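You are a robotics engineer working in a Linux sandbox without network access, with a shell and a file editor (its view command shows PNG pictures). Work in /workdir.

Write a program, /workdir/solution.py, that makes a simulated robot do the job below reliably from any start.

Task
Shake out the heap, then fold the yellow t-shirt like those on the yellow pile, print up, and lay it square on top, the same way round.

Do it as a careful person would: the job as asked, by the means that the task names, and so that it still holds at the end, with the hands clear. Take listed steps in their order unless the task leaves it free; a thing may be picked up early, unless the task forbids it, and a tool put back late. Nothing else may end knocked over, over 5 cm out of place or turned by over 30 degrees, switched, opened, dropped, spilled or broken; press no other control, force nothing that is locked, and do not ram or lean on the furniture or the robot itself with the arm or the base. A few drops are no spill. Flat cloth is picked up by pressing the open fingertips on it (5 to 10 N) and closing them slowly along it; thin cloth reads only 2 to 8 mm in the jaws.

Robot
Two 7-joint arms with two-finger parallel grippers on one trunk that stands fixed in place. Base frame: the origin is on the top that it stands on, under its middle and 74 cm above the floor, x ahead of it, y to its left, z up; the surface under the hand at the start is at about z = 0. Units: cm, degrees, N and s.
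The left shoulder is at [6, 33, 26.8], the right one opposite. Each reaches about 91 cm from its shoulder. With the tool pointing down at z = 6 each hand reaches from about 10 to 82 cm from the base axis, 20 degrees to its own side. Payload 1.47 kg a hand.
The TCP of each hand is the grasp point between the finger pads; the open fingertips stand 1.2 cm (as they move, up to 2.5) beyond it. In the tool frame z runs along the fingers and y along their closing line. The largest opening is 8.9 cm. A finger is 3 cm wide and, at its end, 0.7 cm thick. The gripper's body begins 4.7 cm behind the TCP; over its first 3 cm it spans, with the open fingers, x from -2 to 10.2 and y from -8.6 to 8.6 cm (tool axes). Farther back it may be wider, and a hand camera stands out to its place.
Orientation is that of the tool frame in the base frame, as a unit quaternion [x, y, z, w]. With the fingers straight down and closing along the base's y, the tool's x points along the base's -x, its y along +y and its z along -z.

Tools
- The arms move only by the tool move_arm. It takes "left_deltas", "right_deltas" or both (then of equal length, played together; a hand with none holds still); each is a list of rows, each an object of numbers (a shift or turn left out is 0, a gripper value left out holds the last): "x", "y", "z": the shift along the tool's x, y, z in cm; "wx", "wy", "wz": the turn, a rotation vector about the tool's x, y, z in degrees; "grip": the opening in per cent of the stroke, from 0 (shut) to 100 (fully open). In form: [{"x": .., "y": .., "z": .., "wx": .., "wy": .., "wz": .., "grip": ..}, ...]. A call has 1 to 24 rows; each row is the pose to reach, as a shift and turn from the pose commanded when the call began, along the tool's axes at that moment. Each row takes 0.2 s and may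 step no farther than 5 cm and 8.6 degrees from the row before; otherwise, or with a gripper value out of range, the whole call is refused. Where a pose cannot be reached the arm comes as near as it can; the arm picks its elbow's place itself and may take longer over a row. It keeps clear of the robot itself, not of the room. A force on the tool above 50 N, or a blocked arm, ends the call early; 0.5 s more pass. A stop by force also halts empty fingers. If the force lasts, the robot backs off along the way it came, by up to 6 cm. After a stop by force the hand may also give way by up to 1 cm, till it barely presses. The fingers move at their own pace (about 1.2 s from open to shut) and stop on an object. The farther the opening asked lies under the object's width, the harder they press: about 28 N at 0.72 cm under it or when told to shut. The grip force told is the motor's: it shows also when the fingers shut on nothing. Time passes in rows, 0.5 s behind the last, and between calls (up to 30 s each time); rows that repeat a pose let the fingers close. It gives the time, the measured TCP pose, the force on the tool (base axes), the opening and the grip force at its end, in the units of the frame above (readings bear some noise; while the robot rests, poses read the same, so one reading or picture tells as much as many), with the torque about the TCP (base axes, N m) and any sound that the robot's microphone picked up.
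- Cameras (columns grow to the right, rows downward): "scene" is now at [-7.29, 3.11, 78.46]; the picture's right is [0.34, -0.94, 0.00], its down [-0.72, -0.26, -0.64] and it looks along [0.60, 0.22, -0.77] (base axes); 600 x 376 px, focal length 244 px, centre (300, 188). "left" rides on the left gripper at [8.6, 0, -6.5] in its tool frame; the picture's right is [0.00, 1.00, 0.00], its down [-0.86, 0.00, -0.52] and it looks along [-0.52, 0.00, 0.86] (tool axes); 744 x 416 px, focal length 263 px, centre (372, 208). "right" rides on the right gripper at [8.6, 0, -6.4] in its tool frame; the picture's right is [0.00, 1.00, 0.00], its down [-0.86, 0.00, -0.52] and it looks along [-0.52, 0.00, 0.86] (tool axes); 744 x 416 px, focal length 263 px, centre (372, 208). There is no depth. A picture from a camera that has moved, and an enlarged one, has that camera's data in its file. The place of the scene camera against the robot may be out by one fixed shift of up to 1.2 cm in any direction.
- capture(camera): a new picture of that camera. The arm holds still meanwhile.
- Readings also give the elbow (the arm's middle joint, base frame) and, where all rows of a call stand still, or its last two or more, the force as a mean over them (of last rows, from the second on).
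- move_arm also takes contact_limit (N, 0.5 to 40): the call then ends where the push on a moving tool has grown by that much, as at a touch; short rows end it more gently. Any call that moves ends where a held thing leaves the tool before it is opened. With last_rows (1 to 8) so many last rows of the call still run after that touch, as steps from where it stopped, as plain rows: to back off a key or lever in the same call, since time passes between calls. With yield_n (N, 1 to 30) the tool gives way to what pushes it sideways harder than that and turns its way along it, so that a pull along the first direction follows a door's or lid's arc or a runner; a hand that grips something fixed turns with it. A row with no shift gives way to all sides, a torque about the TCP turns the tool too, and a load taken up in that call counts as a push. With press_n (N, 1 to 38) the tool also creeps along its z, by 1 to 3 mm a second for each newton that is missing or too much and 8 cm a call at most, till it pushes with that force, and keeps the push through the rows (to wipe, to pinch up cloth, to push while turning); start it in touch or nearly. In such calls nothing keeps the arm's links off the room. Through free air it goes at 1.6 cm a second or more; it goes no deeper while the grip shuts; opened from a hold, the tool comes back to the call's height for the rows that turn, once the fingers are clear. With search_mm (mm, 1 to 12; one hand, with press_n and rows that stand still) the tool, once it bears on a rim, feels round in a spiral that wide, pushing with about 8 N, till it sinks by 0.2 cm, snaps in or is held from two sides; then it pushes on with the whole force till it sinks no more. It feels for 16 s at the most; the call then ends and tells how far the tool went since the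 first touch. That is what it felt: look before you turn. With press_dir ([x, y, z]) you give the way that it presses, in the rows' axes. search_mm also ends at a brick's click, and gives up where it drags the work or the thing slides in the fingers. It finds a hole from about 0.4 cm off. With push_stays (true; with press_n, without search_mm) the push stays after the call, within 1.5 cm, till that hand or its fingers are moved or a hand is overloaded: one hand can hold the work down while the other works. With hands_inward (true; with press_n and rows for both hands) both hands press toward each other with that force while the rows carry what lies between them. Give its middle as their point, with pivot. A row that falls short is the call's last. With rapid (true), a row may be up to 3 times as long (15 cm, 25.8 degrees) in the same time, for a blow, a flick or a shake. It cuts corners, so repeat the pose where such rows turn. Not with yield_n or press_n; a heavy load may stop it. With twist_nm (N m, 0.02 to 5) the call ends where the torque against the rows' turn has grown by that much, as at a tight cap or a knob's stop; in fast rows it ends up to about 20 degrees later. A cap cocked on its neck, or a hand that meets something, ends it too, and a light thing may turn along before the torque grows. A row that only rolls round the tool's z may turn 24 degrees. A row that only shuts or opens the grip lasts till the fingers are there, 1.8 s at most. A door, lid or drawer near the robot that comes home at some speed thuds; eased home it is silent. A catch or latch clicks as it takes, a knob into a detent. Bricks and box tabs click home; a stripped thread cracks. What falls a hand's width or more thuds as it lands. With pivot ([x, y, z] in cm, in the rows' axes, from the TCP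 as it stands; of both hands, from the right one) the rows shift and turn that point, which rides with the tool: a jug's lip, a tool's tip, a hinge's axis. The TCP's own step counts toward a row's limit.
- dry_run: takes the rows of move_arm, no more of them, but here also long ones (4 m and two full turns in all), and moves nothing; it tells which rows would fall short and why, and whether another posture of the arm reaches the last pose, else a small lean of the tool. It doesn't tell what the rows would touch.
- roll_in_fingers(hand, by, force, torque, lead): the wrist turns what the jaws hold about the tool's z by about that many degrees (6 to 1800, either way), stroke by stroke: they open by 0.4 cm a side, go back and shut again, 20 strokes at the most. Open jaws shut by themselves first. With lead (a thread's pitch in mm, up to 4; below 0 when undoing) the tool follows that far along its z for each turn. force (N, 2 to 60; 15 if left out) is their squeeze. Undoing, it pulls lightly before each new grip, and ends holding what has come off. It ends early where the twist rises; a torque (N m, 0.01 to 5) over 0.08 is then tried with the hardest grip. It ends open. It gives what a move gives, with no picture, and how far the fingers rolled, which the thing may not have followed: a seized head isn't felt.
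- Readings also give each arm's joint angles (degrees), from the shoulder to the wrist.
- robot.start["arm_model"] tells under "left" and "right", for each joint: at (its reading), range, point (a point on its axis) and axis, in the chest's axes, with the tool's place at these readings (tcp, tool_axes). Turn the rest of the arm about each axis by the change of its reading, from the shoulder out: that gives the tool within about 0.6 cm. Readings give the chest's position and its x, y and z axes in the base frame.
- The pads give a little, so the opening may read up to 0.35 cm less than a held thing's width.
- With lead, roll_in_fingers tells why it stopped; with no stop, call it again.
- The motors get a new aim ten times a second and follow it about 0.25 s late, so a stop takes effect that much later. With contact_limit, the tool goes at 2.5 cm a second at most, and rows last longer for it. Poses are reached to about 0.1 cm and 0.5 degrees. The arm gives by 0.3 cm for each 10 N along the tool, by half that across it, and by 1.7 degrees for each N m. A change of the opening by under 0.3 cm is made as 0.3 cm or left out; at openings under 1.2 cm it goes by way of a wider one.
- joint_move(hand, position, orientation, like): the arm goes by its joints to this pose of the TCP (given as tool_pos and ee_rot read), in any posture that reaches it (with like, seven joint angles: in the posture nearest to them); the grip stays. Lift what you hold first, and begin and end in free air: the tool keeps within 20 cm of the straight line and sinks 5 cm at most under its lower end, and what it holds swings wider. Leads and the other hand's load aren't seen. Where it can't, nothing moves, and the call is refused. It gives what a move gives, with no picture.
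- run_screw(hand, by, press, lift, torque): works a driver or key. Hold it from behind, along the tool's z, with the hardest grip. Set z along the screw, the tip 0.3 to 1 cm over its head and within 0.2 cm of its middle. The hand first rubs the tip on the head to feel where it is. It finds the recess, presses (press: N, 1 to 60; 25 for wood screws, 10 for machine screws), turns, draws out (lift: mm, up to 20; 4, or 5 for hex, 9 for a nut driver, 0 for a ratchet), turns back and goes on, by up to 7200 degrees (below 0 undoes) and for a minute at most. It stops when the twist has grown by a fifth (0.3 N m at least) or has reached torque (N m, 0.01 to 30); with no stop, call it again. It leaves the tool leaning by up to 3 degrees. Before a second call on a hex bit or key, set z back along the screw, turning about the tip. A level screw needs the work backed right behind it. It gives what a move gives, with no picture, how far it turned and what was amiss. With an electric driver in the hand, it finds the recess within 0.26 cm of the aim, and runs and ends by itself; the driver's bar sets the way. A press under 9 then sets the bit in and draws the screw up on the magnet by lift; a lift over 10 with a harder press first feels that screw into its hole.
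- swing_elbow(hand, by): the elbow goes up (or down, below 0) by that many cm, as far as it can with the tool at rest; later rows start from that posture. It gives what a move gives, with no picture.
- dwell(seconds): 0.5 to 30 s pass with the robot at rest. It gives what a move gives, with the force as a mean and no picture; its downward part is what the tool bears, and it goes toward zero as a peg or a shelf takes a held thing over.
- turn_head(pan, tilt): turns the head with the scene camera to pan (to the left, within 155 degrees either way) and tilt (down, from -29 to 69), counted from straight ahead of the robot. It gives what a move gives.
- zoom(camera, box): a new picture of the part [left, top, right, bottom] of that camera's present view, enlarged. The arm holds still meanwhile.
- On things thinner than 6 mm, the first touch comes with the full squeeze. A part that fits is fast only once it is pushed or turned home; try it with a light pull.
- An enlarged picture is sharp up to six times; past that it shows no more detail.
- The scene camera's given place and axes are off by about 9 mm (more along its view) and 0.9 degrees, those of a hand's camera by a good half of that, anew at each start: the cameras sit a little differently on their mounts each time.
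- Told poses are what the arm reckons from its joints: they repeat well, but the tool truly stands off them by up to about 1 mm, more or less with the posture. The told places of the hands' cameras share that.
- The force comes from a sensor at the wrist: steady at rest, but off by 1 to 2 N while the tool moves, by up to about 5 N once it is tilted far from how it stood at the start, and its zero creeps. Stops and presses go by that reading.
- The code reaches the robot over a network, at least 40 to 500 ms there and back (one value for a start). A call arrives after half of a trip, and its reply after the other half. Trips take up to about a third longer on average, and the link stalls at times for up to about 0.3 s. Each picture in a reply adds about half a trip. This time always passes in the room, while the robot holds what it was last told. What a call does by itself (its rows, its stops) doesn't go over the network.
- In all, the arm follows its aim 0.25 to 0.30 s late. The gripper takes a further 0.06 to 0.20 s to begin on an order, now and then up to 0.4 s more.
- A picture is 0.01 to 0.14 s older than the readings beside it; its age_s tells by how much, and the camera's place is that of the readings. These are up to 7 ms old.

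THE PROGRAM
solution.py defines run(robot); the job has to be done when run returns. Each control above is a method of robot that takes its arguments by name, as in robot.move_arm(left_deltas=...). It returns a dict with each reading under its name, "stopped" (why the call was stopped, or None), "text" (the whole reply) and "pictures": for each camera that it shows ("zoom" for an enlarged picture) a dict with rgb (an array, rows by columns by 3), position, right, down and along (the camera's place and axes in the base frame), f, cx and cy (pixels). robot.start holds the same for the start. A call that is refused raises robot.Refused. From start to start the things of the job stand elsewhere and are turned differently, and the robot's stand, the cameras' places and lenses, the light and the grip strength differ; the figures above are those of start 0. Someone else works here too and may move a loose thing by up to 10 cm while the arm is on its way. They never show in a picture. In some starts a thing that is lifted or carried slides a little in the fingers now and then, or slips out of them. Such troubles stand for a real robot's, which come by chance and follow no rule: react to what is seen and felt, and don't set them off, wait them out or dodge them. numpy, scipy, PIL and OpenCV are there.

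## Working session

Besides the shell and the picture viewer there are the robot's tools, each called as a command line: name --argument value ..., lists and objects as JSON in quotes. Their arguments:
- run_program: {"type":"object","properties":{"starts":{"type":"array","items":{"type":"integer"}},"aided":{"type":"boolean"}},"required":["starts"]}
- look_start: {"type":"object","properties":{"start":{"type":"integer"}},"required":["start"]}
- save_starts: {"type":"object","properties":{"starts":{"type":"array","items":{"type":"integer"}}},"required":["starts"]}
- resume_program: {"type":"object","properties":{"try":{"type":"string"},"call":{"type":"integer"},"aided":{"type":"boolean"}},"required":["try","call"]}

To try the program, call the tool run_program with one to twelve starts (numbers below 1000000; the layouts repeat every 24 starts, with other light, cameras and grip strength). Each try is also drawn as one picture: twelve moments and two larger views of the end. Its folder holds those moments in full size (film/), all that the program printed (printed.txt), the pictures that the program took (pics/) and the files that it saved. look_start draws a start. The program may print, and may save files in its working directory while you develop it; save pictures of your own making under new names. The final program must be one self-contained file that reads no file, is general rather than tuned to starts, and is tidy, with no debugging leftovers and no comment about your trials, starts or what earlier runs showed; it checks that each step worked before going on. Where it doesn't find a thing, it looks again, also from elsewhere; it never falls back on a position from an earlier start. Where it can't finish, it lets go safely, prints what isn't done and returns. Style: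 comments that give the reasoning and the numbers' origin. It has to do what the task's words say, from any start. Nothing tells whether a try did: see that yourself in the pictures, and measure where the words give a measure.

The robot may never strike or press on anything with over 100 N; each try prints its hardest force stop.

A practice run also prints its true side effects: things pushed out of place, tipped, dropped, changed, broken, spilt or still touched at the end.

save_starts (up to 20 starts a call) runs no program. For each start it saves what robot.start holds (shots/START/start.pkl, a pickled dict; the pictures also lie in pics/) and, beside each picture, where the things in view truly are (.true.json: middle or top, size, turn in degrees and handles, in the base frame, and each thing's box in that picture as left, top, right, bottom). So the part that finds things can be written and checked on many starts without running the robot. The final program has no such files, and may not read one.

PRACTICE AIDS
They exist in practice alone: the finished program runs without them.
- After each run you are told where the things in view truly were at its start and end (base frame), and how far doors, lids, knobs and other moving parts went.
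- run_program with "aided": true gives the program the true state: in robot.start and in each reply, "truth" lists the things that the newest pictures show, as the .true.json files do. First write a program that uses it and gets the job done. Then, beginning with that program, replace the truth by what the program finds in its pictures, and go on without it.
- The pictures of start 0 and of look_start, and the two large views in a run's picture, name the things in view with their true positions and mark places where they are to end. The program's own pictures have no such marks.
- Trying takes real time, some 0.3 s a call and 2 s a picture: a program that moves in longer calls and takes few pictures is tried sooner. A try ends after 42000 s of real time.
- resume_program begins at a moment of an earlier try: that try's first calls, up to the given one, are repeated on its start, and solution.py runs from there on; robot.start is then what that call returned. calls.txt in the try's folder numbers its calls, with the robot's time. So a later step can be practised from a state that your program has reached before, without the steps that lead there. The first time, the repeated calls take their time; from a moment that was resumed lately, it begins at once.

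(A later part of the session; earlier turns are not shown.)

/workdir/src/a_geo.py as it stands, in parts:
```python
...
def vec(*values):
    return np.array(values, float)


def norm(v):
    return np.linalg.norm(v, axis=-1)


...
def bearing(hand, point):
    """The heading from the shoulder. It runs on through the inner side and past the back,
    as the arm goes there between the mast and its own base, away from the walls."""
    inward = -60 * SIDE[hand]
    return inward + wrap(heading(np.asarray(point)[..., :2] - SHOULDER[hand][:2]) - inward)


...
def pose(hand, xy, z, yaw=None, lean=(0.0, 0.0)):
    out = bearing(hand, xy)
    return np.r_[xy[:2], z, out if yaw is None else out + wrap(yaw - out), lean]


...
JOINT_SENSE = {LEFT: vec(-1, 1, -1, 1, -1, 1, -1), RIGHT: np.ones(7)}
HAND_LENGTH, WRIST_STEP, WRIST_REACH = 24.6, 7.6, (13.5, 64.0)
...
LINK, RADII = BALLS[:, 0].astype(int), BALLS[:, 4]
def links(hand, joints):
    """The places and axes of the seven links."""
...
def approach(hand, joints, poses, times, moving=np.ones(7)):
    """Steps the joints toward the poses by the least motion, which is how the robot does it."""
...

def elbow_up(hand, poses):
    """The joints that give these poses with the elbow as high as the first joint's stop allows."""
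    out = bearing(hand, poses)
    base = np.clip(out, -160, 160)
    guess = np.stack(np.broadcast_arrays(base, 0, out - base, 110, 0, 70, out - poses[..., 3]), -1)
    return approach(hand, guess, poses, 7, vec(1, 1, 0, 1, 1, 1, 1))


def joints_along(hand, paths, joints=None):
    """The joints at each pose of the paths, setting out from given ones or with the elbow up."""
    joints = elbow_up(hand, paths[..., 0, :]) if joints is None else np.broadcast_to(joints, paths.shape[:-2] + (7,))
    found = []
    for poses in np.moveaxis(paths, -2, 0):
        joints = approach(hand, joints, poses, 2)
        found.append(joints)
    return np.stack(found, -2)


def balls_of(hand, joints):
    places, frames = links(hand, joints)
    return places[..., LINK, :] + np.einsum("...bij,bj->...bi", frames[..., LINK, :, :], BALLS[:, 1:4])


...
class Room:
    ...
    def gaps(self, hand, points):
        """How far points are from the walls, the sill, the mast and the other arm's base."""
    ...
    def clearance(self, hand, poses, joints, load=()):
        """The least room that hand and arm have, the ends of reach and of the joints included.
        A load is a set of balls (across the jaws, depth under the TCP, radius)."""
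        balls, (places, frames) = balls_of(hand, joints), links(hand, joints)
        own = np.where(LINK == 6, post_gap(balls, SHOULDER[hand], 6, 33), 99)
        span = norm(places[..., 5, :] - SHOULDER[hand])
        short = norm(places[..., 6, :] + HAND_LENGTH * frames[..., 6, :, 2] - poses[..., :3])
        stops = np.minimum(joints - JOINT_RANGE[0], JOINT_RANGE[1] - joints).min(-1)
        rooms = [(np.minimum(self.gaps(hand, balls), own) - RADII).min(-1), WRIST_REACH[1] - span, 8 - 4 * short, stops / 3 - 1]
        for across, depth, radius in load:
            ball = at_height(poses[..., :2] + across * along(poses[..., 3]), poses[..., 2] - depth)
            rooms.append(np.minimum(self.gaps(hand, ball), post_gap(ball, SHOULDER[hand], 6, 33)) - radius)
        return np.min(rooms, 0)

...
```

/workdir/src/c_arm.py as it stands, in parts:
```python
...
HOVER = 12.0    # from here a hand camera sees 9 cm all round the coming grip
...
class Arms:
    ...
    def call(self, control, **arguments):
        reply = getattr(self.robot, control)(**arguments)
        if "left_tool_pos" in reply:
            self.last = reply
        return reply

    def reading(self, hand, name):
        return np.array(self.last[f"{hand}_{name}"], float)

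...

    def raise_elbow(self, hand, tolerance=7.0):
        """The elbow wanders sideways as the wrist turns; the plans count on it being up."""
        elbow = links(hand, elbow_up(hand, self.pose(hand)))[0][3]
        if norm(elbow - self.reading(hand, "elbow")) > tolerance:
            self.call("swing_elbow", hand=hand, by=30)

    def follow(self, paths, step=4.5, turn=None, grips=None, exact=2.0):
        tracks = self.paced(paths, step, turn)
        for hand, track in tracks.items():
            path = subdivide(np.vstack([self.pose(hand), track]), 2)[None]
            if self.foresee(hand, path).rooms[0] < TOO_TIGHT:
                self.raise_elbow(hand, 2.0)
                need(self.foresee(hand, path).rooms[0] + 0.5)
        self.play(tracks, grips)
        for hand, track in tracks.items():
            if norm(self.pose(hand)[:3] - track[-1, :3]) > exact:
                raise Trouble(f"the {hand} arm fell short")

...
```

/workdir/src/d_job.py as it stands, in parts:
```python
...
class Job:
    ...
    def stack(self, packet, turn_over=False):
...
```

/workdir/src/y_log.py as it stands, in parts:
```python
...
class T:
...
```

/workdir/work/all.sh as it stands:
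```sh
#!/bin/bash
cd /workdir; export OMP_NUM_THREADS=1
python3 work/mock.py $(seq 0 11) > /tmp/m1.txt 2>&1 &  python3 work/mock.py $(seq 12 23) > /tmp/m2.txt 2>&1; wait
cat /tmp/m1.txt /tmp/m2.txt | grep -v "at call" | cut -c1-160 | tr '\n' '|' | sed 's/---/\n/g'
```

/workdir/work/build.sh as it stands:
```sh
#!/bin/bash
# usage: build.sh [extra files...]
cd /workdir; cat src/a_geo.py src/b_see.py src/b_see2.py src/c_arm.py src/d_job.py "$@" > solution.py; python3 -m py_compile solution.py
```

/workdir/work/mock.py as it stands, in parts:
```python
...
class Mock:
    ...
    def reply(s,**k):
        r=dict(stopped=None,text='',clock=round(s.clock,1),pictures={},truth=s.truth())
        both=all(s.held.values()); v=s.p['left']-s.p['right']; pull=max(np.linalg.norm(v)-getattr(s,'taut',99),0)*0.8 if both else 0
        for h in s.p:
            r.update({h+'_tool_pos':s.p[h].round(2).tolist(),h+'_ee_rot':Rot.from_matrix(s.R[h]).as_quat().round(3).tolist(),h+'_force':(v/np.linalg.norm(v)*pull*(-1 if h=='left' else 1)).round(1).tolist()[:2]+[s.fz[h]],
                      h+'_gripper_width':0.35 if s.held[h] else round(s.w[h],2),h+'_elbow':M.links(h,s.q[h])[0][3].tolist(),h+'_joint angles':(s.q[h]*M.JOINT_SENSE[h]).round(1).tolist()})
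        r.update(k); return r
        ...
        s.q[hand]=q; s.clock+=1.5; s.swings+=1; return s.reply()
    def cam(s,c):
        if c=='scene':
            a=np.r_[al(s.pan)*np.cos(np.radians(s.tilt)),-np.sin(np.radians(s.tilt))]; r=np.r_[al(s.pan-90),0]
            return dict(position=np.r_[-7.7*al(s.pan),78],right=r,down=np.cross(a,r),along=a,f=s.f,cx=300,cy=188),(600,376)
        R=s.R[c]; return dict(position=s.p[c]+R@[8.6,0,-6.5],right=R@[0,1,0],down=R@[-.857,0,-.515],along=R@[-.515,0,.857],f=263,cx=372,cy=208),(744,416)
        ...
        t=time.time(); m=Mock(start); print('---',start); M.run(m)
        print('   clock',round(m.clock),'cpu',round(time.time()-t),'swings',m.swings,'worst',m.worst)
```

```bash
cd /workdir; python3 - <<'E'
import re
s=open('src/a_geo.py').read()
old=s[s.index('def elbow_up'):s.index('def joints_along')]
new='''def elbow_up(hand, poses):
    """The joints that give these poses with the elbow as high as the first joint's stop allows."""
    out = bearing(hand, poses)
    guess = np.stack(np.broadcast_arrays(out, 0, 0, 110, 0, 70, out - poses[..., 3]), -1)
    joints = approach(hand, guess, poses, 6, vec(1, 1, 0, 1, 1, 1, 1))
    excess = joints[..., :1] - np.clip(joints[..., :1], -156, 156)
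    if excess.any():
        joints = approach(hand, joints + excess * vec(-1, 0, 1, 0, 0, 0, 0), poses, 3, vec(0, 1, 1, 1, 1, 1, 1))
    return joints


'''
s=s.replace(old,new)
s=s.replace('''        rooms = [(np.minimum(self.gaps(hand, balls), own) - RADII).min(-1), WRIST_REACH[1] - span, 8 - 4 * short, stops / 3 - 1]
''','''        # With the wrist straight two joints line up, and the arm may wind itself round them.
        rooms = [(np.minimum(self.gaps(hand, balls), own) - RADII).min(-1), WRIST_REACH[1] - span,
                 8 - 4 * short, stops / 3 - 1, joints[..., 5] / 3 - 1]
''')
open('src/a_geo.py','w').write(s)
s=open('src/c_arm.py').read()
old=s[s.index('    def raise_elbow'):s.index('    def follow')]
new='''    def raise_elbow(self, hand, tolerance=7.0):
        """The elbow wanders sideways as the wrist turns; the plans count on it being up."""
        here = self.pose(hand)
        wanted = elbow_up(hand, here)
        if norm(links(hand, wanted)[0][3] - self.reading(hand, "elbow")) < tolerance and abs(wanted - self.joints(hand)).max() < 40:
            return
        if here[2] < HOVER - 2:
            self.call("swing_elbow", hand=hand, by=30)
        else:
            self.call("joint_move", hand=hand, position=here[:3].tolist(), orientation=self.reading(hand, "ee_rot").tolist(),
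                      like=(wanted * JOINT_SENSE[hand]).tolist())

'''
s=s.replace(old,new)
open('src/c_arm.py','w').write(s)
s=open('work/mock.py').read()
s=s.replace("    def cam(s,c):","""    def joint_move(s,hand,position,orientation,like):
        q=np.array(like)*M.JOINT_SENSE[hand]; Q=s.q[hand]+np.linspace(0,1,9)[:,None]*(q-s.q[hand]); pl,fr=M.links(hand,Q); tcp=pl[:,6]+M.HAND_LENGTH*fr[:,6,:,2]
        s.worst=min(s.worst,(round(float((s.room.gaps(hand,M.balls_of(hand,Q))-M.RADII).min()),1),f'{hand} jm {M.T.n+1}')); s.maxstep=max(s.maxstep,round(float(np.linalg.norm(tcp-s.p[hand],axis=1).max()),1))
        s.q[hand]=q; s.clock+=1.5; s.swings+=1; return s.reply()
    def cam(s,c):""").replace("'worst',m.worst","'dev',m.maxstep,'worst',m.worst")
open('work/mock.py','w').write(s)
E
work/build.sh src/y_log.py src/z11.py; OMP_NUM_THREADS=1 python3 work/mock.py 8; grep -n "places\|FLAT\|room " /tmp/mock/8/log.txt | cut -c1-900
```

```text
--- 8
flat at call 84
folded at call 126
packet 18.8 22.2 1.01
done
   clock 190 cpu 14 swings 13 dev 5.7 worst (1.3, 'left fold_over 123')
2:room -44.5 [-25.0, -57.0] [55.0, 63.0]
20:places [(-2.0, -180, [36.0, 10.0]), (-8.0, -165, [36.0, 6.0]), (-2.0, -150, [37.0, 4.0]), (0.0, -135, [37.0, 4.0]), (-1.4, -120, [36.0, 8.0]), (-3.8, -105, [36.0, 11.0]), (-13.9, -90, [37.0, 13.0]), (-5.2, -75, [38.0, 9.0]), (-2.4, -60, [37.0, 7.0]), (-10.1, -45, [38.0, 6.0]), (-12.4, -30, [37.0, 6.0]), (-6.2, -15, [38.0, 9.0]), (-1.5, 0, [36.0, 6.0]), (-1.0, 15, [33.0, 8.0]), (-1.1, 30, [34.0, 10.0]), (-7.4, 45, [35.0, 7.0]), (-2.5, 60, [38.0, 6.0]), (-7.0, 75, [39.0, 6.0]), (-2.7, 90, [37.0, 7.0]), (-5.0, 105, [38.0, 12.0]), (-1.9, 120, [39.0, 12.0]), (-13.6, 135, [40.0, 10.0]), (-10.4, 150, [37.0, 5.0]), (-3.2, 165, [35.0, 8.0])]
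121:FLAT [52.9, 18.1] 223.2
```

```bash
cd /workdir; time work/all.sh
```

```text
 0|packet 18.8 22.2 1.01|done|   clock 186 cpu 14 swings 11 dev 8.4 worst (0.9, 'left fold_over-take 80')|
 1|packet 18.8 22.2 1.0|done|   clock 194 cpu 13 swings 12 dev 10.6 worst (-2.1, 'left spread 79')|
 2|packet 18.8 22.2 1.0|done|   clock 181 cpu 14 swings 7 dev 3.5 worst (0.0, 'left spread 55')|
 3|packet 18.8 22.2 1.0|failed: Trouble('there is no room for the arms there')|   clock 195 cpu 14 swings 14 dev 12.7 worst (-0.3, 'left fold_over 122')|
 4|packet 18.8 22.2 1.0|done|   clock 199 cpu 14 swings 10 dev 13.3 worst (-1.8, 'right jm 140')|
 5|packet 18.8 22.2 1.01|done|   clock 188 cpu 14 swings 13 dev 3.5 worst (1.0, 'right stack-take 130')|
 6|packet 18.8 22.2 1.0|done|   clock 200 cpu 14 swings 14 dev 11.9 worst (-0.4, 'left spread 78')|
 7|packet 18.8 22.2 1.0|done|   clock 195 cpu 14 swings 15 dev 8.0 worst (0.4, 'left spread 76')|
 8|packet 18.8 22.2 1.01|done|   clock 190 cpu 14 swings 13 dev 5.7 worst (1.3, 'left fold_over 123')|
 9|trying again: there is no room for the arms there|trying again: there is no room for the arms there|trying again: there is no room for the arms there|failed: RuntimeError('too many troubles')|   clock 101 cpu 15 swings 5 dev 7.4 worst (1.2, 'right spread 56')|
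 10|packet 18.8 22.2 1.0|done|   clock 212 cpu 14 swings 18 dev 8.0 worst (-1.3, 'right jm 11')|
 11|packet 18.8 22.2 1.0|done|   clock 181 cpu 14 swings 10 dev 2.5 worst (0.8, 'left jm 95')|
 12|packet 18.8 22.2 1.01|done|   clock 188 cpu 15 swings 10 dev 7.5 worst (0.7, 'left spread 79')|
 13|trying again: there is no room for the arms there|trying again: there is no room for the arms there|trying again: there is no room for the arms there|failed: RuntimeError('too many troubles')|   clock 100 cpu 10 swings 4 dev 0.8 worst (1.3, 'left spread 55')|
 14|packet 18.8 22.2 1.01|failed: Trouble('there is no room for the arms there')|   clock 193 cpu 14 swings 12 dev 9.2 worst (-0.1, 'right spread 61')|
 15|packet 18.8 22.2 1.0|done|   clock 191 cpu 14 swings 10 dev 9.1 worst (-1.0, 'left spread 79')|
 16|packet 18.8 22.2 1.01|done|   clock 192 cpu 13 swings 11 dev 7.8 worst (-2.2, 'left spread 76')|
 17|packet 18.8 22.2 1.01|done|   clock 196 cpu 13 swings 13 dev 18.6 worst (-0.6, 'right fold_over-take 112')|
 18|packet 18.8 22.2 1.0|done|   clock 182 cpu 13 swings 8 dev 2.7 worst (3.0, 'left spread 54')|
 19|packet 18.8 22.2 1.0|done|   clock 183 cpu 14 swings 8 dev 6.9 worst (-0.3, 'left spread 55')|
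 20|packet 18.8 22.2 1.01|done|   clock 188 cpu 14 swings 13 dev 8.3 worst (-0.2, 'left fold_over-take 95')|
 21|trying again: there is no room for the arms there|trying again: there is no room for the arms there|trying again: there is no room for the arms there|failed: Trouble('there is no room for the arms there')|   clock 202 cpu 14 swings 15 dev 8.7 worst (0.2, 'right shake_out-take 119')|
 22|packet 18.8 22.2 1.01|done|   clock 174 cpu 14 swings 6 dev 1.2 worst (2.7, 'left fold_over 99')|
 23|packet 18.8 22.2 1.01|done|   clock 213 cpu 14 swings 22 dev 14.1 worst (0.4, 'left fold_over-take 91')|
real	2m49.669s
user	5m26.847s
sys	0m2.234s
```

```bash
cd /workdir; for s in 3 14; do echo == $s; grep -v "pic\|realign" /tmp/mock/$s/log.txt | grep -B7 -m1 "TROUBLE" | cut -c1-330; done; for s in 9 13 21; do echo == $s; grep "places" /tmp/mock/$s/log.txt | cut -c1-900;  grep -v "pic\|realign" /tmp/mock/$s/log.txt | grep -B5 -m1 "TROUBLE" | cut -c1-330; done
```

```text
== 3
[141 t=185.4 r=14] join {'hand': 'right', 'position': [-39.46, -37.93, 25.96], 'orientation': [0.844, 0.526, 0.103, 0.014], 'like': [156.0, 6.934655364924651, 33.806514840577805, 103.17426188734031, -6.8120784000687005, 82.7323113217789, 127.69273235118044]} R 0 [-39.5, -37.9, 26.0, 63.9, 10.9, 4.9] w 0.4 F [0.0, 0.0, 0] el 0 c 
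[143 t=186.9 r=14] turn {'pan': -140.0, 'tilt': 58} 
[146 t=189.8 r=14] move  R 11 [-22.6, -46.1, 7.2, 64.0, 10.9, 5.1] w 0.4 F [0.0, 0.0, 0] el 0 c 2.9 j [163, -6, 42, 149, 5, 47, 137] 
[148 t=191.3 r=14] turn {'pan': -120.0, 'tilt': 58} 
[151 t=193.4 r=14] move  R 7 [-22.6, -46.1, 16.2, 64.0, 10.9, 5.1] w 7.6 F [0.0, 0.0, 0] el 2 c 2.2 j [166, -20, 37, 143, 12, 66, 130] 
>> look_down
   need -0.5
<< TROUBLE look_down there is no room for the arms there
== 14
[142 t=183.8 r=14] join {'hand': 'right', 'position': [-33.93, -25.04, 27.66], 'orientation': [0.919, 0.38, 0.104, 0.015], 'like': [156.0, -4.6603379994744, 14.842234528245957, 112.51607265794262, -3.629139051104779, 83.07796272471263, 126.5376198068051]} R 0 [-33.9, -25.0, 27.7, 44.9, 11.7, 3.0] w 0.4 F [0.0, 0.0, 0] el 0 c 5.3
[144 t=185.3 r=14] turn {'pan': -140.0, 'tilt': 58} 
[147 t=188.4 r=14] move  R 12 [-19.5, -39.5, 7.2, 44.9, 11.5, 3.0] w 0.4 F [0.0, 0.0, 0] el 2 c 1.3 j [168, -16, 28, 159, 10, 48, 142] 
[149 t=189.9 r=14] turn {'pan': -120.0, 'tilt': 58} 
[152 t=192.0 r=14] move  R 7 [-19.5, -39.5, 16.2, 44.9, 11.5, 3.0] w 5.8 F [0.0, 0.0, 0] el 4 c 0.8 j [170, -29, 24, 152, 11, 68, 139] 
>> look_down
   need -1.1
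<< TROUBLE look_down there is no room for the arms there
== 9
places [(1.6, -180, [36.0, 8.0]), (1.8, -165, [36.0, 6.0]), (2.5, -150, [37.0, 6.0]), (2.3, -135, [37.0, 4.0]), (1.2, -120, [36.0, 10.0]), (-1.1, -105, [35.0, 11.0]), (-10.2, -90, [34.0, 12.0]), (-2.6, -75, [36.0, 9.0]), (0.3, -60, [37.0, 10.0]), (-1.3, -45, [38.0, 7.0]), (0.6, -30, [36.0, 7.0]), (0.2, -15, [36.0, 8.0]), (0.9, 0, [34.0, 7.0]), (1.1, 15, [33.0, 9.0]), (2.1, 30, [34.0, 10.0]), (1.5, 45, [35.0, 7.0]), (1.3, 60, [40.0, 6.0]), (-4.6, 75, [38.0, 8.0]), (-0.2, 90, [36.0, 7.0]), (0.8, 105, [33.0, 6.0]), (1.3, 120, [36.0, 9.0]), (2.1, 135, [37.0, 8.0]), (0.4, 150, [35.0, 7.0]), (0.9, 165, [35.0, 9.0])]
>> flat_plan
<< flat_plan [[45.8, 14.6, 2.6, -41.1, -7.5, 6.6], [15.4, 6.9, 3.4, 95.7, -0.7, -5.2]] [[22.9, 21.5, 2.6, 5.8, 9.9, 1.0], [27.3, -13.7, 3.4, 142.6, -7.9, 6.1]] cpu 0.7
>> take
[64 t=86.3 r=12] move {'rapid': True} L 4 [45.8, 14.6, 12.0, -41.0, -7.5, 6.5] w 4.0 F [-0.0, -0.0, 0] el 1 c 7.9 j [13, 10, 14, 123, -6, 58, -11] 
   need -1.6
<< TROUBLE take there is no room for the arms there
== 13
places [(-8.1, -150, [29.0, 6.0]), (-11.8, -105, [29.0, 15.0]), (-10.0, -30, [30.0, -9.0]), (-3.6, -15, [30.0, -3.0]), (-2.3, 0, [30.0, 2.0]), (-3.0, 15, [30.0, 6.0]), (-6.0, 30, [30.0, 10.0]), (-8.0, 105, [30.0, 5.0]), (-11.9, 120, [31.0, -8.0]), (-8.9, 150, [29.0, 8.0])]
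   need 1.7
<< flat_plan [[18.3, 0.7, 2.6, 87.1, 0.0, 0.0], [44.4, 22.5, 3.4, 62.1, 0.0, 0.0]] [[33.5, -17.3, 2.6, 154.2, 0.0, 0.0], [50.6, -0.5, 3.4, 129.2, 0.0, 0.0]] cpu 0.7
>> take
[61 t=80.4 r=7] move {'rapid': True} R 8 [33.5, -17.3, 12.0, 154.2, 0.0, 0.0] w 4.0 F [-0.0, 0.0, 0] el 3 c 7.2 j [49, -21, -20, 156, -10, 44, -117] 
   need -1.2
<< TROUBLE take there is no room for the arms there
== 21
places [(-4.3, -165, [32.0, 3.0]), (1.3, -150, [35.0, 1.0]), (2.3, -135, [36.0, 3.0]), (-1.6, -120, [33.0, 7.0]), (-13.6, -105, [33.0, 6.0]), (-4.0, -75, [33.0, 6.0]), (0.3, -60, [34.0, 8.0]), (-0.1, -45, [34.0, 3.0]), (-5.8, -30, [34.0, 3.0]), (-5.4, -15, [29.0, -4.0]), (-0.2, 0, [30.0, 2.0]), (0.0, 15, [32.0, 6.0]), (-1.6, 30, [33.0, 7.0]), (-3.0, 45, [34.0, 5.0]), (-1.6, 60, [37.0, 3.0]), (-1.1, 75, [36.0, 3.0]), (-4.0, 90, [31.0, 6.0]), (-2.4, 105, [30.0, 3.0]), (-14.6, 120, [34.0, 4.0]), (-7.4, 135, [33.0, 1.0]), (-0.5, 150, [34.0, 7.0]), (-4.6, 165, [33.0, 6.0])]
   need 1.1
<< spread_plan [[32.5, 29.4, 12.0, -148.2, 0.0, -0.1], [56.2, 10.8, 3.4, -177.6, 0.0, 0.0]] [[43.5, -13.1, 2.6, 199.3, 9.4, 3.3], [32.8, -29.8, 3.4, 154.9, 4.1, -4.8]] cpu 0.6
>> take
[47 t=63.1 r=10] move {'rapid': True} R 10 [43.4, -13.2, 12.0, 199.3, 9.4, 3.4] w 4.0 F [-0.0, 0.0, 0] el 1 c 2.3 j [62, -6, -34, 145, -9, 30, -164] 
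   need -2.2
<< TROUBLE take there is no room for the arms there
```

```bash
cd /workdir; for s in 17 4 23; do echo == $s; grep -v "pic\|realign" /tmp/mock/$s/log.txt | grep -B1 "\] join" | grep -v "^--" | sed 's/F \[[^]]*\]//g; s/{.hand.: .\(.\)[^}]*}/\1/' | cut -c1-250; done
```

```text
== 17
[10 t=8.7 r=0] move {'rapid': True} R 4 [19.0, -65.0, 34.8, -40.0, 0.0, -0.0] w 4.0  el 12 c 6.5 j [-18, -34, -36, 121, -19, 88, -8] 
[11 t=10.2 r=1] join r R 0 [19.0, -65.0, 34.8, -40.0, 0.0, -0.0] w 4.0  el 0 c 6.6 j [-68, -26, 0, 122, 0, 84, -28] 
[13 t=11.7 r=7] move {'rapid': True} R 4 [29.0, -33.0, 32.0, 0.0, 0.0, -0.0] w 4.0  el 17 c 7.8 j [-43, -58, 24, 140, 20, 95, -27] 
[14 t=13.2 r=7] join r R 0 [29.0, -33.0, 32.0, 0.0, 0.0, -0.0] w 4.0  el 0 c 7.8 j [0, -50, 0, 141, 0, 89, 0] 
[31 t=36.4 r=8] move {'rapid': True} L 8 [29.0, 33.0, 32.0, 0.0, 0.0, -0.0] w 4.0  el 10 c 7.8 j [-26, -53, 15, 141, 12, 91, -16] 
[32 t=37.9 r=8] join l L 0 [29.0, 33.0, 32.0, 0.0, 0.0, -0.0] w 4.0  el 0 c 7.9 j [0, -50, 0, 141, 0, 89, 0] 
[57 t=77.3 r=9] move {'rapid': True} L 9 [29.0, 33.0, 32.0, 0.1, 0.0, 0.0] w 4.0  el 0 c 7.9 j [-2, -50, 1, 141, 1, 89, -1] R 9 [29.0, -33.0, 32.0, -0.0, 0.0, 0.1] w 4.0  el 9 c 7.8 j [-24, -52, 14, 141, 11, 90, -15] 
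[58 t=78.8 r=9] join r R 0 [29.0, -33.0, 32.0, -0.0, 0.0, 0.1] w 4.0  el 0 c 7.9 j [0, -50, 0, 141, 0, 89, 0] 
[76 t=100.8 r=11] move {'rapid': True} L 5 [29.0, 33.0, 32.0, 0.0, 0.0, 0.0] w 4.0  el 32 c 7.9 j [-104, 74, 146, 137, -35, 110, 52] R 5 [29.0, -33.0, 32.0, 0.0, 0.0, 0.0] w 4.0  el 3 c 7.9 j [-10, -50, 6, 141, 5, 89, -6] 
[77 t=102.3 r=11] join l L 0 [29.0, 33.0, 32.0, 0.0, 0.0, 0.0] w 4.0  el 0 c 7.9 j [0, -50, 0, 141, 0, 89, 0] 
[80 t=105.5 r=11] move {'rapid': True} L 12 [25.3, 32.3, 12.0, -105.1, -5.2, -19.4] w 2.5  el 18 c 2.2 j [23, -58, -46, 171, -21, 65, -99] R 12 [8.8, 4.4, 12.0, 59.9, -5.0, -8.6] w 2.5  el 5 c 0.9 j [5, -11, 78, 137, 17, 56, 11] 
[81 t=107.0 r=11] join l L 0 [25.3, 32.3, 12.0, -105.1, -5.2, -19.4] w 2.5  el 0 c 2.2 j [-16, -44, 0, 171, 19, 65, -132] 
[82 t=108.5 r=11] join r R 0 [8.8, 4.4, 12.0, 59.9, -5.0, -8.6] w 2.5  el 0 c 0.9 j [84, -2, 0, 137, 5, 54, 20] 
[92 t=122.5 r=12] move {'rapid': True} L 6 [29.0, 33.0, 32.0, 0.0, -0.0, 0.0] w 4.0  el 9 c 7.8 j [-24, -52, 15, 141, 12, 90, -15] R 6 [29.0, -33.0, 32.0, 0.0, 0.0, -0.0] w 4.0  el 12 c 7.9 j [32, -54, -19, 141, -15, 92, 20] 
[93 t=124.0 r=12] join l L 0 [29.0, 33.0, 32.0, 0.0, -0.0, 0.0] w 4.0  el 0 c 7.9 j [0, -50, 0, 141, 0, 89, 0] 
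[94 t=125.5 r=12] join r R 0 [29.0, -33.0, 32.0, 0.0, 0.0, -0.0] w 4.0  el 0 c 7.9 j [0, -50, 0, 141, 0, 89, 0] 
[107 t=143.4 r=12] move {'rapid': True} L 7 [29.0, 33.0, 32.0, 0.0, 0.0, 0.0] w 4.0  el 9 c 7.9 j [23, -52, -14, 141, -11, 90, 14] R 7 [29.0, -33.0, 32.0, 0.0, 0.0, -0.0] w 4.0  el 10 c 7.9 j [27, -53, -16, 141, -13, 91, 17] 
[108 t=144.9 r=12] join l L 0 [29.0, 33.0, 32.0, 0.0, 0.0, 0.0] w 4.0  el 0 c 7.8 j [0, -50, 0, 141, 0, 89, 0] 
[109 t=146.4 r=12] join r R 0 [29.0, -33.0, 32.0, 0.0, 0.0, -0.0] w 4.0  el 0 c 7.9 j [0, -50, 0, 141, 0, 89, 0] 
[112 t=151.0 r=13] move {'rapid': True} L 19 [32.4, 30.7, 12.0, -14.9, 0.0, -0.0] w 4.0  el 0 c 4.1 j [6, -33, -1, 166, 0, 47, -10] R 19 [46.2, 27.0, 12.0, -45.1, -7.0, 7.0] w 4.0  el 2 c -0.6 j [41, 69, 40, 35, -28, 81, 107] 
[113 t=152.5 r=13] join r R 0 [46.2, 27.0, 12.0, -45.1, -7.0, 7.0] w 4.0  el 0 c -0.6 j [53, 65, 0, 35, 10, 79, 96] 
[123 t=168.1 r=13] move  L 10 [29.0, 33.0, 32.0, 0.0, 0.0, -0.0] w 4.0  el 3 c 7.9 j [10, -50, -6, 141, -5, 89, 6] R 10 [29.0, -33.0, 32.0, 0.0, -0.0, 0.0] w 4.0  el 13 c 7.9 j [34, -54, -20, 141, -16, 92, 21] 
[124 t=169.6 r=13] join r R 0 [29.0, -33.0, 32.0, 0.0, -0.0, 0.0] w 4.0  el 0 c 7.9 j [0, -50, 0, 141, 0, 89, 0] 
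== 4
[10 t=11.9 r=1] move {'rapid': True} R 20 [-24.2, -41.1, 34.8, 200.0, 0.0, 0.0] w 4.0  el 45 c 3.5 j [46, -103, 14, 112, 57, 164, -101] 
[11 t=13.4 r=1] join r R 0 [-24.2, -41.1, 34.8, 200.0, 0.0, 0.0] w 4.0  el 0 c 5.3 j [156, -38, 27, 126, 16, 88, -23] 
[14 t=15.9 r=7] move {'rapid': True} R 3 [8.8, -18.3, 50.0, 81.2, -2.7, -14.7] w 4.0  el 10 c 3.9 j [117, -40, -16, 100, -5, 133, 22] 
[15 t=17.4 r=7] join r R 0 [8.8, -18.3, 50.0, 81.2, -2.7, -14.7] w 4.0  el 0 c 7.8 j [80, -36, 0, 100, 0, 132, -2] 
[16 t=18.8 r=7] move {'rapid': True} R 4 [28.6, -29.0, 32.0, 10.1, -0.0, 0.0] w 4.0  el 16 c 4.1 j [51, -57, -24, 140, -20, 94, 26] 
[17 t=20.3 r=7] join r R 0 [28.6, -29.0, 32.0, 10.1, -0.0, 0.0] w 4.0  el 0 c 6.5 j [10, -50, 0, 141, 0, 89, 0] 
[34 t=42.5 r=8] move {'rapid': True} R 5 [28.6, -29.0, 32.0, 10.1, 0.0, 0.0] w 4.0  el 17 c 6.5 j [-34, -58, 25, 140, 21, 95, -28] 
[35 t=44.0 r=8] join r R 0 [28.6, -29.0, 32.0, 10.1, 0.0, 0.0] w 4.0  el 0 c 6.6 j [10, -50, 0, 141, 0, 89, 0] 
[64 t=86.6 r=10] move {'rapid': True} L 6 [17.0, -1.8, 12.0, -96.1, -1.1, -9.9] w 4.0  el 1 c 2.8 j [60, -16, 12, 155, 14, 32, -36] R 6 [21.1, -19.3, 12.0, -39.5, -15.4, 12.7] w 4.0  el 12 c 3.1 j [-6, -48, 32, 169, 41, 74, 35] 
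[65 t=88.1 r=10] join r R 0 [21.1, -19.3, 12.0, -39.5, -15.4, 12.7] w 4.0  el 0 c 2.4 j [24, -42, 0, 171, 20, 62, 53] 
[85 t=113.1 r=11] move {'rapid': True} L 8 [36.9, 23.0, 12.0, -135.8, 0.0, 0.0] w 2.5  el 8 c 7.9 j [60, -25, -44, 154, -24, 47, -100] R 8 [7.9, 7.6, 12.0, 44.2, -7.2, -7.0] w 2.5  el 0 c 2.7 j [50, 3, 34, 132, 6, 53, 36] 
[86 t=114.6 r=11] join l L 0 [36.9, 23.0, 12.0, -135.8, 0.0, 0.0] w 2.5  el 0 c 7.6 j [18, -18, 0, 155, 0, 43, -118] 
[109 t=145.7 r=12] move {'rapid': True} L 7 [29.0, 33.0, 32.0, 0.0, 0.0, 0.0] w 4.0  el 7 c 7.9 j [-20, -52, 12, 141, 10, 90, -12] R 7 [28.6, -29.0, 32.0, 10.0, 0.0, 0.0] w 4.0  el 4 c 6.6 j [23, -51, -8, 141, -6, 89, 8] 
[110 t=147.2 r=12] join l L 0 [29.0, 33.0, 32.0, 0.0, 0.0, 0.0] w 4.0  el 0 c 7.9 j [0, -50, 0, 141, 0, 89, 0] 
[113 t=150.2 r=13] move {'rapid': True} L 11 [14.6, -8.4, 12.0, -15.7, -9.6, 2.7] w 4.0  el 2 c 1.6 j [24, 6, 51, 131, 5, 50, 56] R 11 [24.4, -18.6, 12.0, -45.7, -6.9, 7.2] w 4.0  el 4 c 3.0 j [19, -40, 13, 169, 22, 55, 61] 
[114 t=151.7 r=13] join l L 0 [14.6, -8.4, 12.0, -15.7, -9.6, 2.7] w 4.0  el 0 c 1.0 j [75, 4, 0, 131, 11, 51, 52] 
[124 t=166.5 r=13] move {'rapid': True} L 7 [29.0, 33.0, 32.0, 0.0, 0.0, -0.0] w 4.0  el 13 c 7.8 j [34, -55, -20, 141, -16, 92, 22] R 7 [28.7, -29.0, 32.0, 10.0, -0.1, -0.0] w 4.0  el 1 c 6.5 j [14, -50, -2, 141, -2, 89, 2] 
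[125 t=168.0 r=13] join l L 0 [29.0, 33.0, 32.0, 0.0, 0.0, -0.0] w 4.0  el 0 c 7.9 j [0, -50, 0, 141, 0, 89, 0] 
[139 t=182.9 r=13] move  R 12 [-4.3, -19.5, 29.4, 79.2, 18.0, -2.9] w 0.4  el 48 c 3.7 j [33, -102, 36, 139, 30, 125, -28] 
[140 t=184.4 r=13] join r R 0 [-4.3, -19.5, 29.4, 79.2, 18.0, -2.9] w 0.4  el 0 c 3.0 j [141, -50, 0, 144, -9, 101, 61] 
== 23
[10 t=9.9 r=1] move {'rapid': True} R 10 [-39.6, -39.0, 34.8, 160.0, 0.0, 0.0] w 4.0  el 29 c 7.9 j [69, -70, 56, 95, 63, 119, -19] 
[11 t=11.4 r=1] join r R 0 [-39.6, -39.0, 34.8, 160.0, 0.0, 0.0] w 4.0  el 0 c 5.3 j [156, -4, 30, 102, 2, 82, 26] 
[13 t=13.9 r=7] move {'rapid': True} R 9 [9.5, -18.4, 50.0, 66.3, -3.5, -14.6] w 4.0  el 15 c 2.9 j [130, -43, -22, 99, -7, 134, 45] 
[14 t=15.4 r=7] join r R 0 [9.5, -18.4, 50.0, 66.3, -3.5, -14.6] w 4.0  el 0 c 7.9 j [77, -36, 0, 100, 0, 132, 10] 
[15 t=16.6 r=7] move {'rapid': True} R 3 [28.6, -29.0, 32.0, 10.0, 0.0, 0.0] w 4.0  el 17 c 3.9 j [54, -58, -25, 140, -21, 95, 28] 
[16 t=18.1 r=7] join r R 0 [28.6, -29.0, 32.0, 10.0, 0.0, 0.0] w 4.0  el 0 c 6.5 j [10, -50, 0, 141, 0, 89, 0] 
[45 t=56.4 r=9] move {'rapid': True} L 3 [31.6, 14.5, 12.0, 13.7, 0.0, -0.0] w 4.0  el 7 c 7.3 j [1, -25, 36, 156, 20, 46, 34] 
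[46 t=57.9 r=9] join l L 0 [31.6, 14.5, 12.0, 13.7, 0.0, -0.0] w 4.0  el 0 c 7.1 j [36, -20, 0, 157, 0, 44, 50] 
[59 t=77.6 r=10] move {'rapid': True} L 6 [29.0, 33.0, 32.0, 0.1, 0.0, -0.0] w 4.0  el 11 c 7.8 j [28, -53, -16, 141, -13, 91, 17] R 6 [28.6, -29.0, 32.0, 10.0, 0.0, 0.0] w 4.0  el 13 c 6.5 j [-23, -54, 19, 141, 16, 92, -21] 
[60 t=79.1 r=10] join l L 0 [29.0, 33.0, 32.0, 0.1, 0.0, -0.0] w 4.0  el 0 c 7.8 j [0, -50, 0, 141, 0, 89, 0] 
[61 t=80.6 r=10] join r R 0 [28.6, -29.0, 32.0, 10.0, 0.0, 0.0] w 4.0  el 0 c 6.5 j [10, -50, 0, 141, 0, 89, 0] 
[64 t=83.8 r=10] move {'rapid': True} L 12 [19.9, 3.1, 12.0, 76.0, 0.0, -0.0] w 4.0  el 12 c 0.9 j [10, -30, 56, 152, 33, 50, 116] R 12 [23.6, -20.5, 12.0, -73.1, 5.9, -19.1] w 4.0  el 23 c 4.1 j [-1, -58, 58, 166, 30, 66, 94] 
[65 t=85.3 r=10] join l L 0 [19.9, 3.1, 12.0, 76.0, 0.0, -0.0] w 4.0  el 0 c 5.9 j [65, -17, 0, 154, 0, 43, 141] 
[66 t=86.8 r=10] join r R 0 [23.6, -20.5, 12.0, -73.1, 5.9, -19.1] w 4.0  el 0 c 3.8 j [51, -35, 0, 167, -19, 62, 135] 
[82 t=107.8 r=11] move {'rapid': True} L 5 [29.0, 33.0, 32.0, 0.0, -0.0, 0.0] w 4.0  el 23 c 7.9 j [57, -64, -30, 139, -27, 100, 38] R 5 [28.6, -29.0, 32.0, 10.0, 0.0, 0.0] w 4.0  el 11 c 5.5 j [39, -53, -17, 141, -14, 91, 18] 
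[83 t=109.3 r=11] join l L 0 [29.0, 33.0, 32.0, 0.0, -0.0, 0.0] w 4.0  el 0 c 7.8 j [0, -50, 0, 141, 0, 89, 0] 
[84 t=110.8 r=11] join r R 0 [28.6, -29.0, 32.0, 10.0, 0.0, 0.0] w 4.0  el 0 c 6.5 j [10, -50, 0, 141, 0, 89, 0] 
[87 t=115.2 r=11] move {'rapid': True} L 18 [48.9, -12.4, 12.0, -180.5, 10.0, -0.2] w 4.0  el 2 c 0.6 j [60, 32, -13, 95, -1, 48, -131] R 18 [16.6, -11.7, 12.0, 14.6, 0.0, 0.0] w 4.0  el 13 c 3.1 j [31, -48, 37, 169, 32, 57, 25] 
[88 t=116.7 r=12] join r R 0 [16.6, -11.7, 12.0, 14.6, 0.0, 0.0] w 4.0  el 0 c 2.6 j [64, -41, 0, 170, 0, 51, 49] 
[98 t=131.3 r=12] move {'rapid': True} L 10 [29.0, 33.0, 32.0, 0.0, 0.0, 0.0] w 4.0  el 2 c 7.9 j [5, -50, -3, 141, -2, 89, 3] R 10 [28.6, -29.0, 32.0, 10.0, 0.0, 0.0] w 4.0  el 15 c 4.5 j [49, -56, -22, 140, -18, 94, 25] 
[99 t=132.8 r=12] join r R 0 [28.6, -29.0, 32.0, 10.0, 0.0, 0.0] w 4.0  el 0 c 6.5 j [10, -50, 0, 141, 0, 89, 0] 
[102 t=135.3 r=12] move {'rapid': True} L 9 [38.0, 31.2, 12.0, -165.5, 0.0, 0.0] w 4.0  el 11 c 7.7 j [52, -29, -51, 154, -30, 49, -139] R 9 [9.7, 14.8, 12.0, 14.5, -9.6, -2.5] w 4.0  el 8 c 3.9 j [27, 23, 59, 120, -13, 52, 78] 
[103 t=136.8 r=12] join l L 0 [38.0, 31.2, 12.0, -165.5, 0.0, 0.0] w 4.0  el 0 c 3.2 j [3, -19, 0, 156, 0, 43, -162] 
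[104 t=138.3 r=12] join r R 0 [9.7, 14.8, 12.0, 14.5, -9.6, -2.5] w 4.0  el 0 c 3.0 j [82, 12, 0, 120, 12, 52, 60] 
[114 t=152.7 r=12] move {'rapid': True} L 9 [29.0, 33.0, 32.0, 0.0, 0.0, 0.0] w 4.0  el 7 c 7.9 j [-18, -51, 11, 141, 9, 90, -11] R 9 [28.7, -29.0, 32.0, 10.0, 0.0, 0.0] w 4.0  el 18 c 3.9 j [54, -58, -25, 140, -21, 95, 28] 
[115 t=154.2 r=12] join l L 0 [29.0, 33.0, 32.0, 0.0, 0.0, 0.0] w 4.0  el 0 c 7.8 j [0, -50, 0, 141, 0, 89, 0] 
[116 t=155.7 r=12] join r R 0 [28.7, -29.0, 32.0, 10.0, 0.0, 0.0] w 4.0  el 0 c 6.5 j [10, -50, 0, 141, 0, 89, 0] 
[119 t=158.3 r=13] move {'rapid': True} L 9 [11.2, 8.4, 12.0, -75.5, 0.0, 0.0] w 4.0  el 11 c 3.8 j [46, -43, 36, 167, 30, 54, -20] R 9 [14.7, -5.3, 12.0, -75.6, -2.5, 9.7] w 4.0  el 25 c 5.0 j [11, -61, 60, 163, 64, 68, 98] 
[120 t=159.8 r=13] join l L 0 [11.2, 8.4, 12.0, -75.5, 0.0, 0.0] w 4.0  el 0 c 3.3 j [78, -37, 0, 168, 0, 49, 3] 
[121 t=161.3 r=13] join r R 0 [14.7, -5.3, 12.0, -75.6, -2.5, 9.7] w 4.0  el 0 c 3.2 j [70, -33, 0, 168, 10, 37, 138] 
[131 t=176.9 r=13] move {'rapid': True} L 10 [29.0, 33.0, 32.0, 0.0, 0.0, 0.0] w 4.0  el 11 c 7.9 j [29, -54, -17, 141, -14, 91, 18] R 10 [28.7, -29.0, 32.0, 10.1, -0.0, 0.0] w 4.0  el 16 c 4.1 j [51, -57, -24, 140, -20, 94, 26] 
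[132 t=178.4 r=13] join l L 0 [29.0, 33.0, 32.0, 0.0, 0.0, 0.0] w 4.0  el 0 c 7.9 j [0, -50, 0, 141, 0, 89, 0] 
[133 t=179.9 r=13] join r R 0 [28.7, -29.0, 32.0, 10.1, -0.0, 0.0] w 4.0  el 0 c 6.4 j [10, -50, 0, 141, 0, 89, 0] 
[138 t=183.4 r=13] move {'rapid': True} R 5 [51.0, 11.3, 12.0, 104.4, 0.0, 0.0] w 5.8  el 7 c 5.7 j [19, 43, 36, 81, -27, 64, -45] 
[139 t=184.9 r=13] join r R 0 [51.0, 11.3, 12.0, 104.4, 0.0, 0.0] w 5.8  el 0 c 7.6 j [45, 37, 0, 82, 0, 60, -60] 
[149 t=199.7 r=13] move  R 2 [-45.5, -32.9, 27.7, 235.0, 0.0, 0.0] w 0.4  el 15 c 3.5 j [68, -35, 92, 98, 35, 82, -80] 
[150 t=201.2 r=13] join r R 0 [-45.5, -32.9, 27.7, 235.0, 0.0, 0.0] w 0.4  el 0 c 3.5 j [156, 8, 26, 100, -4, 73, -52] 
```

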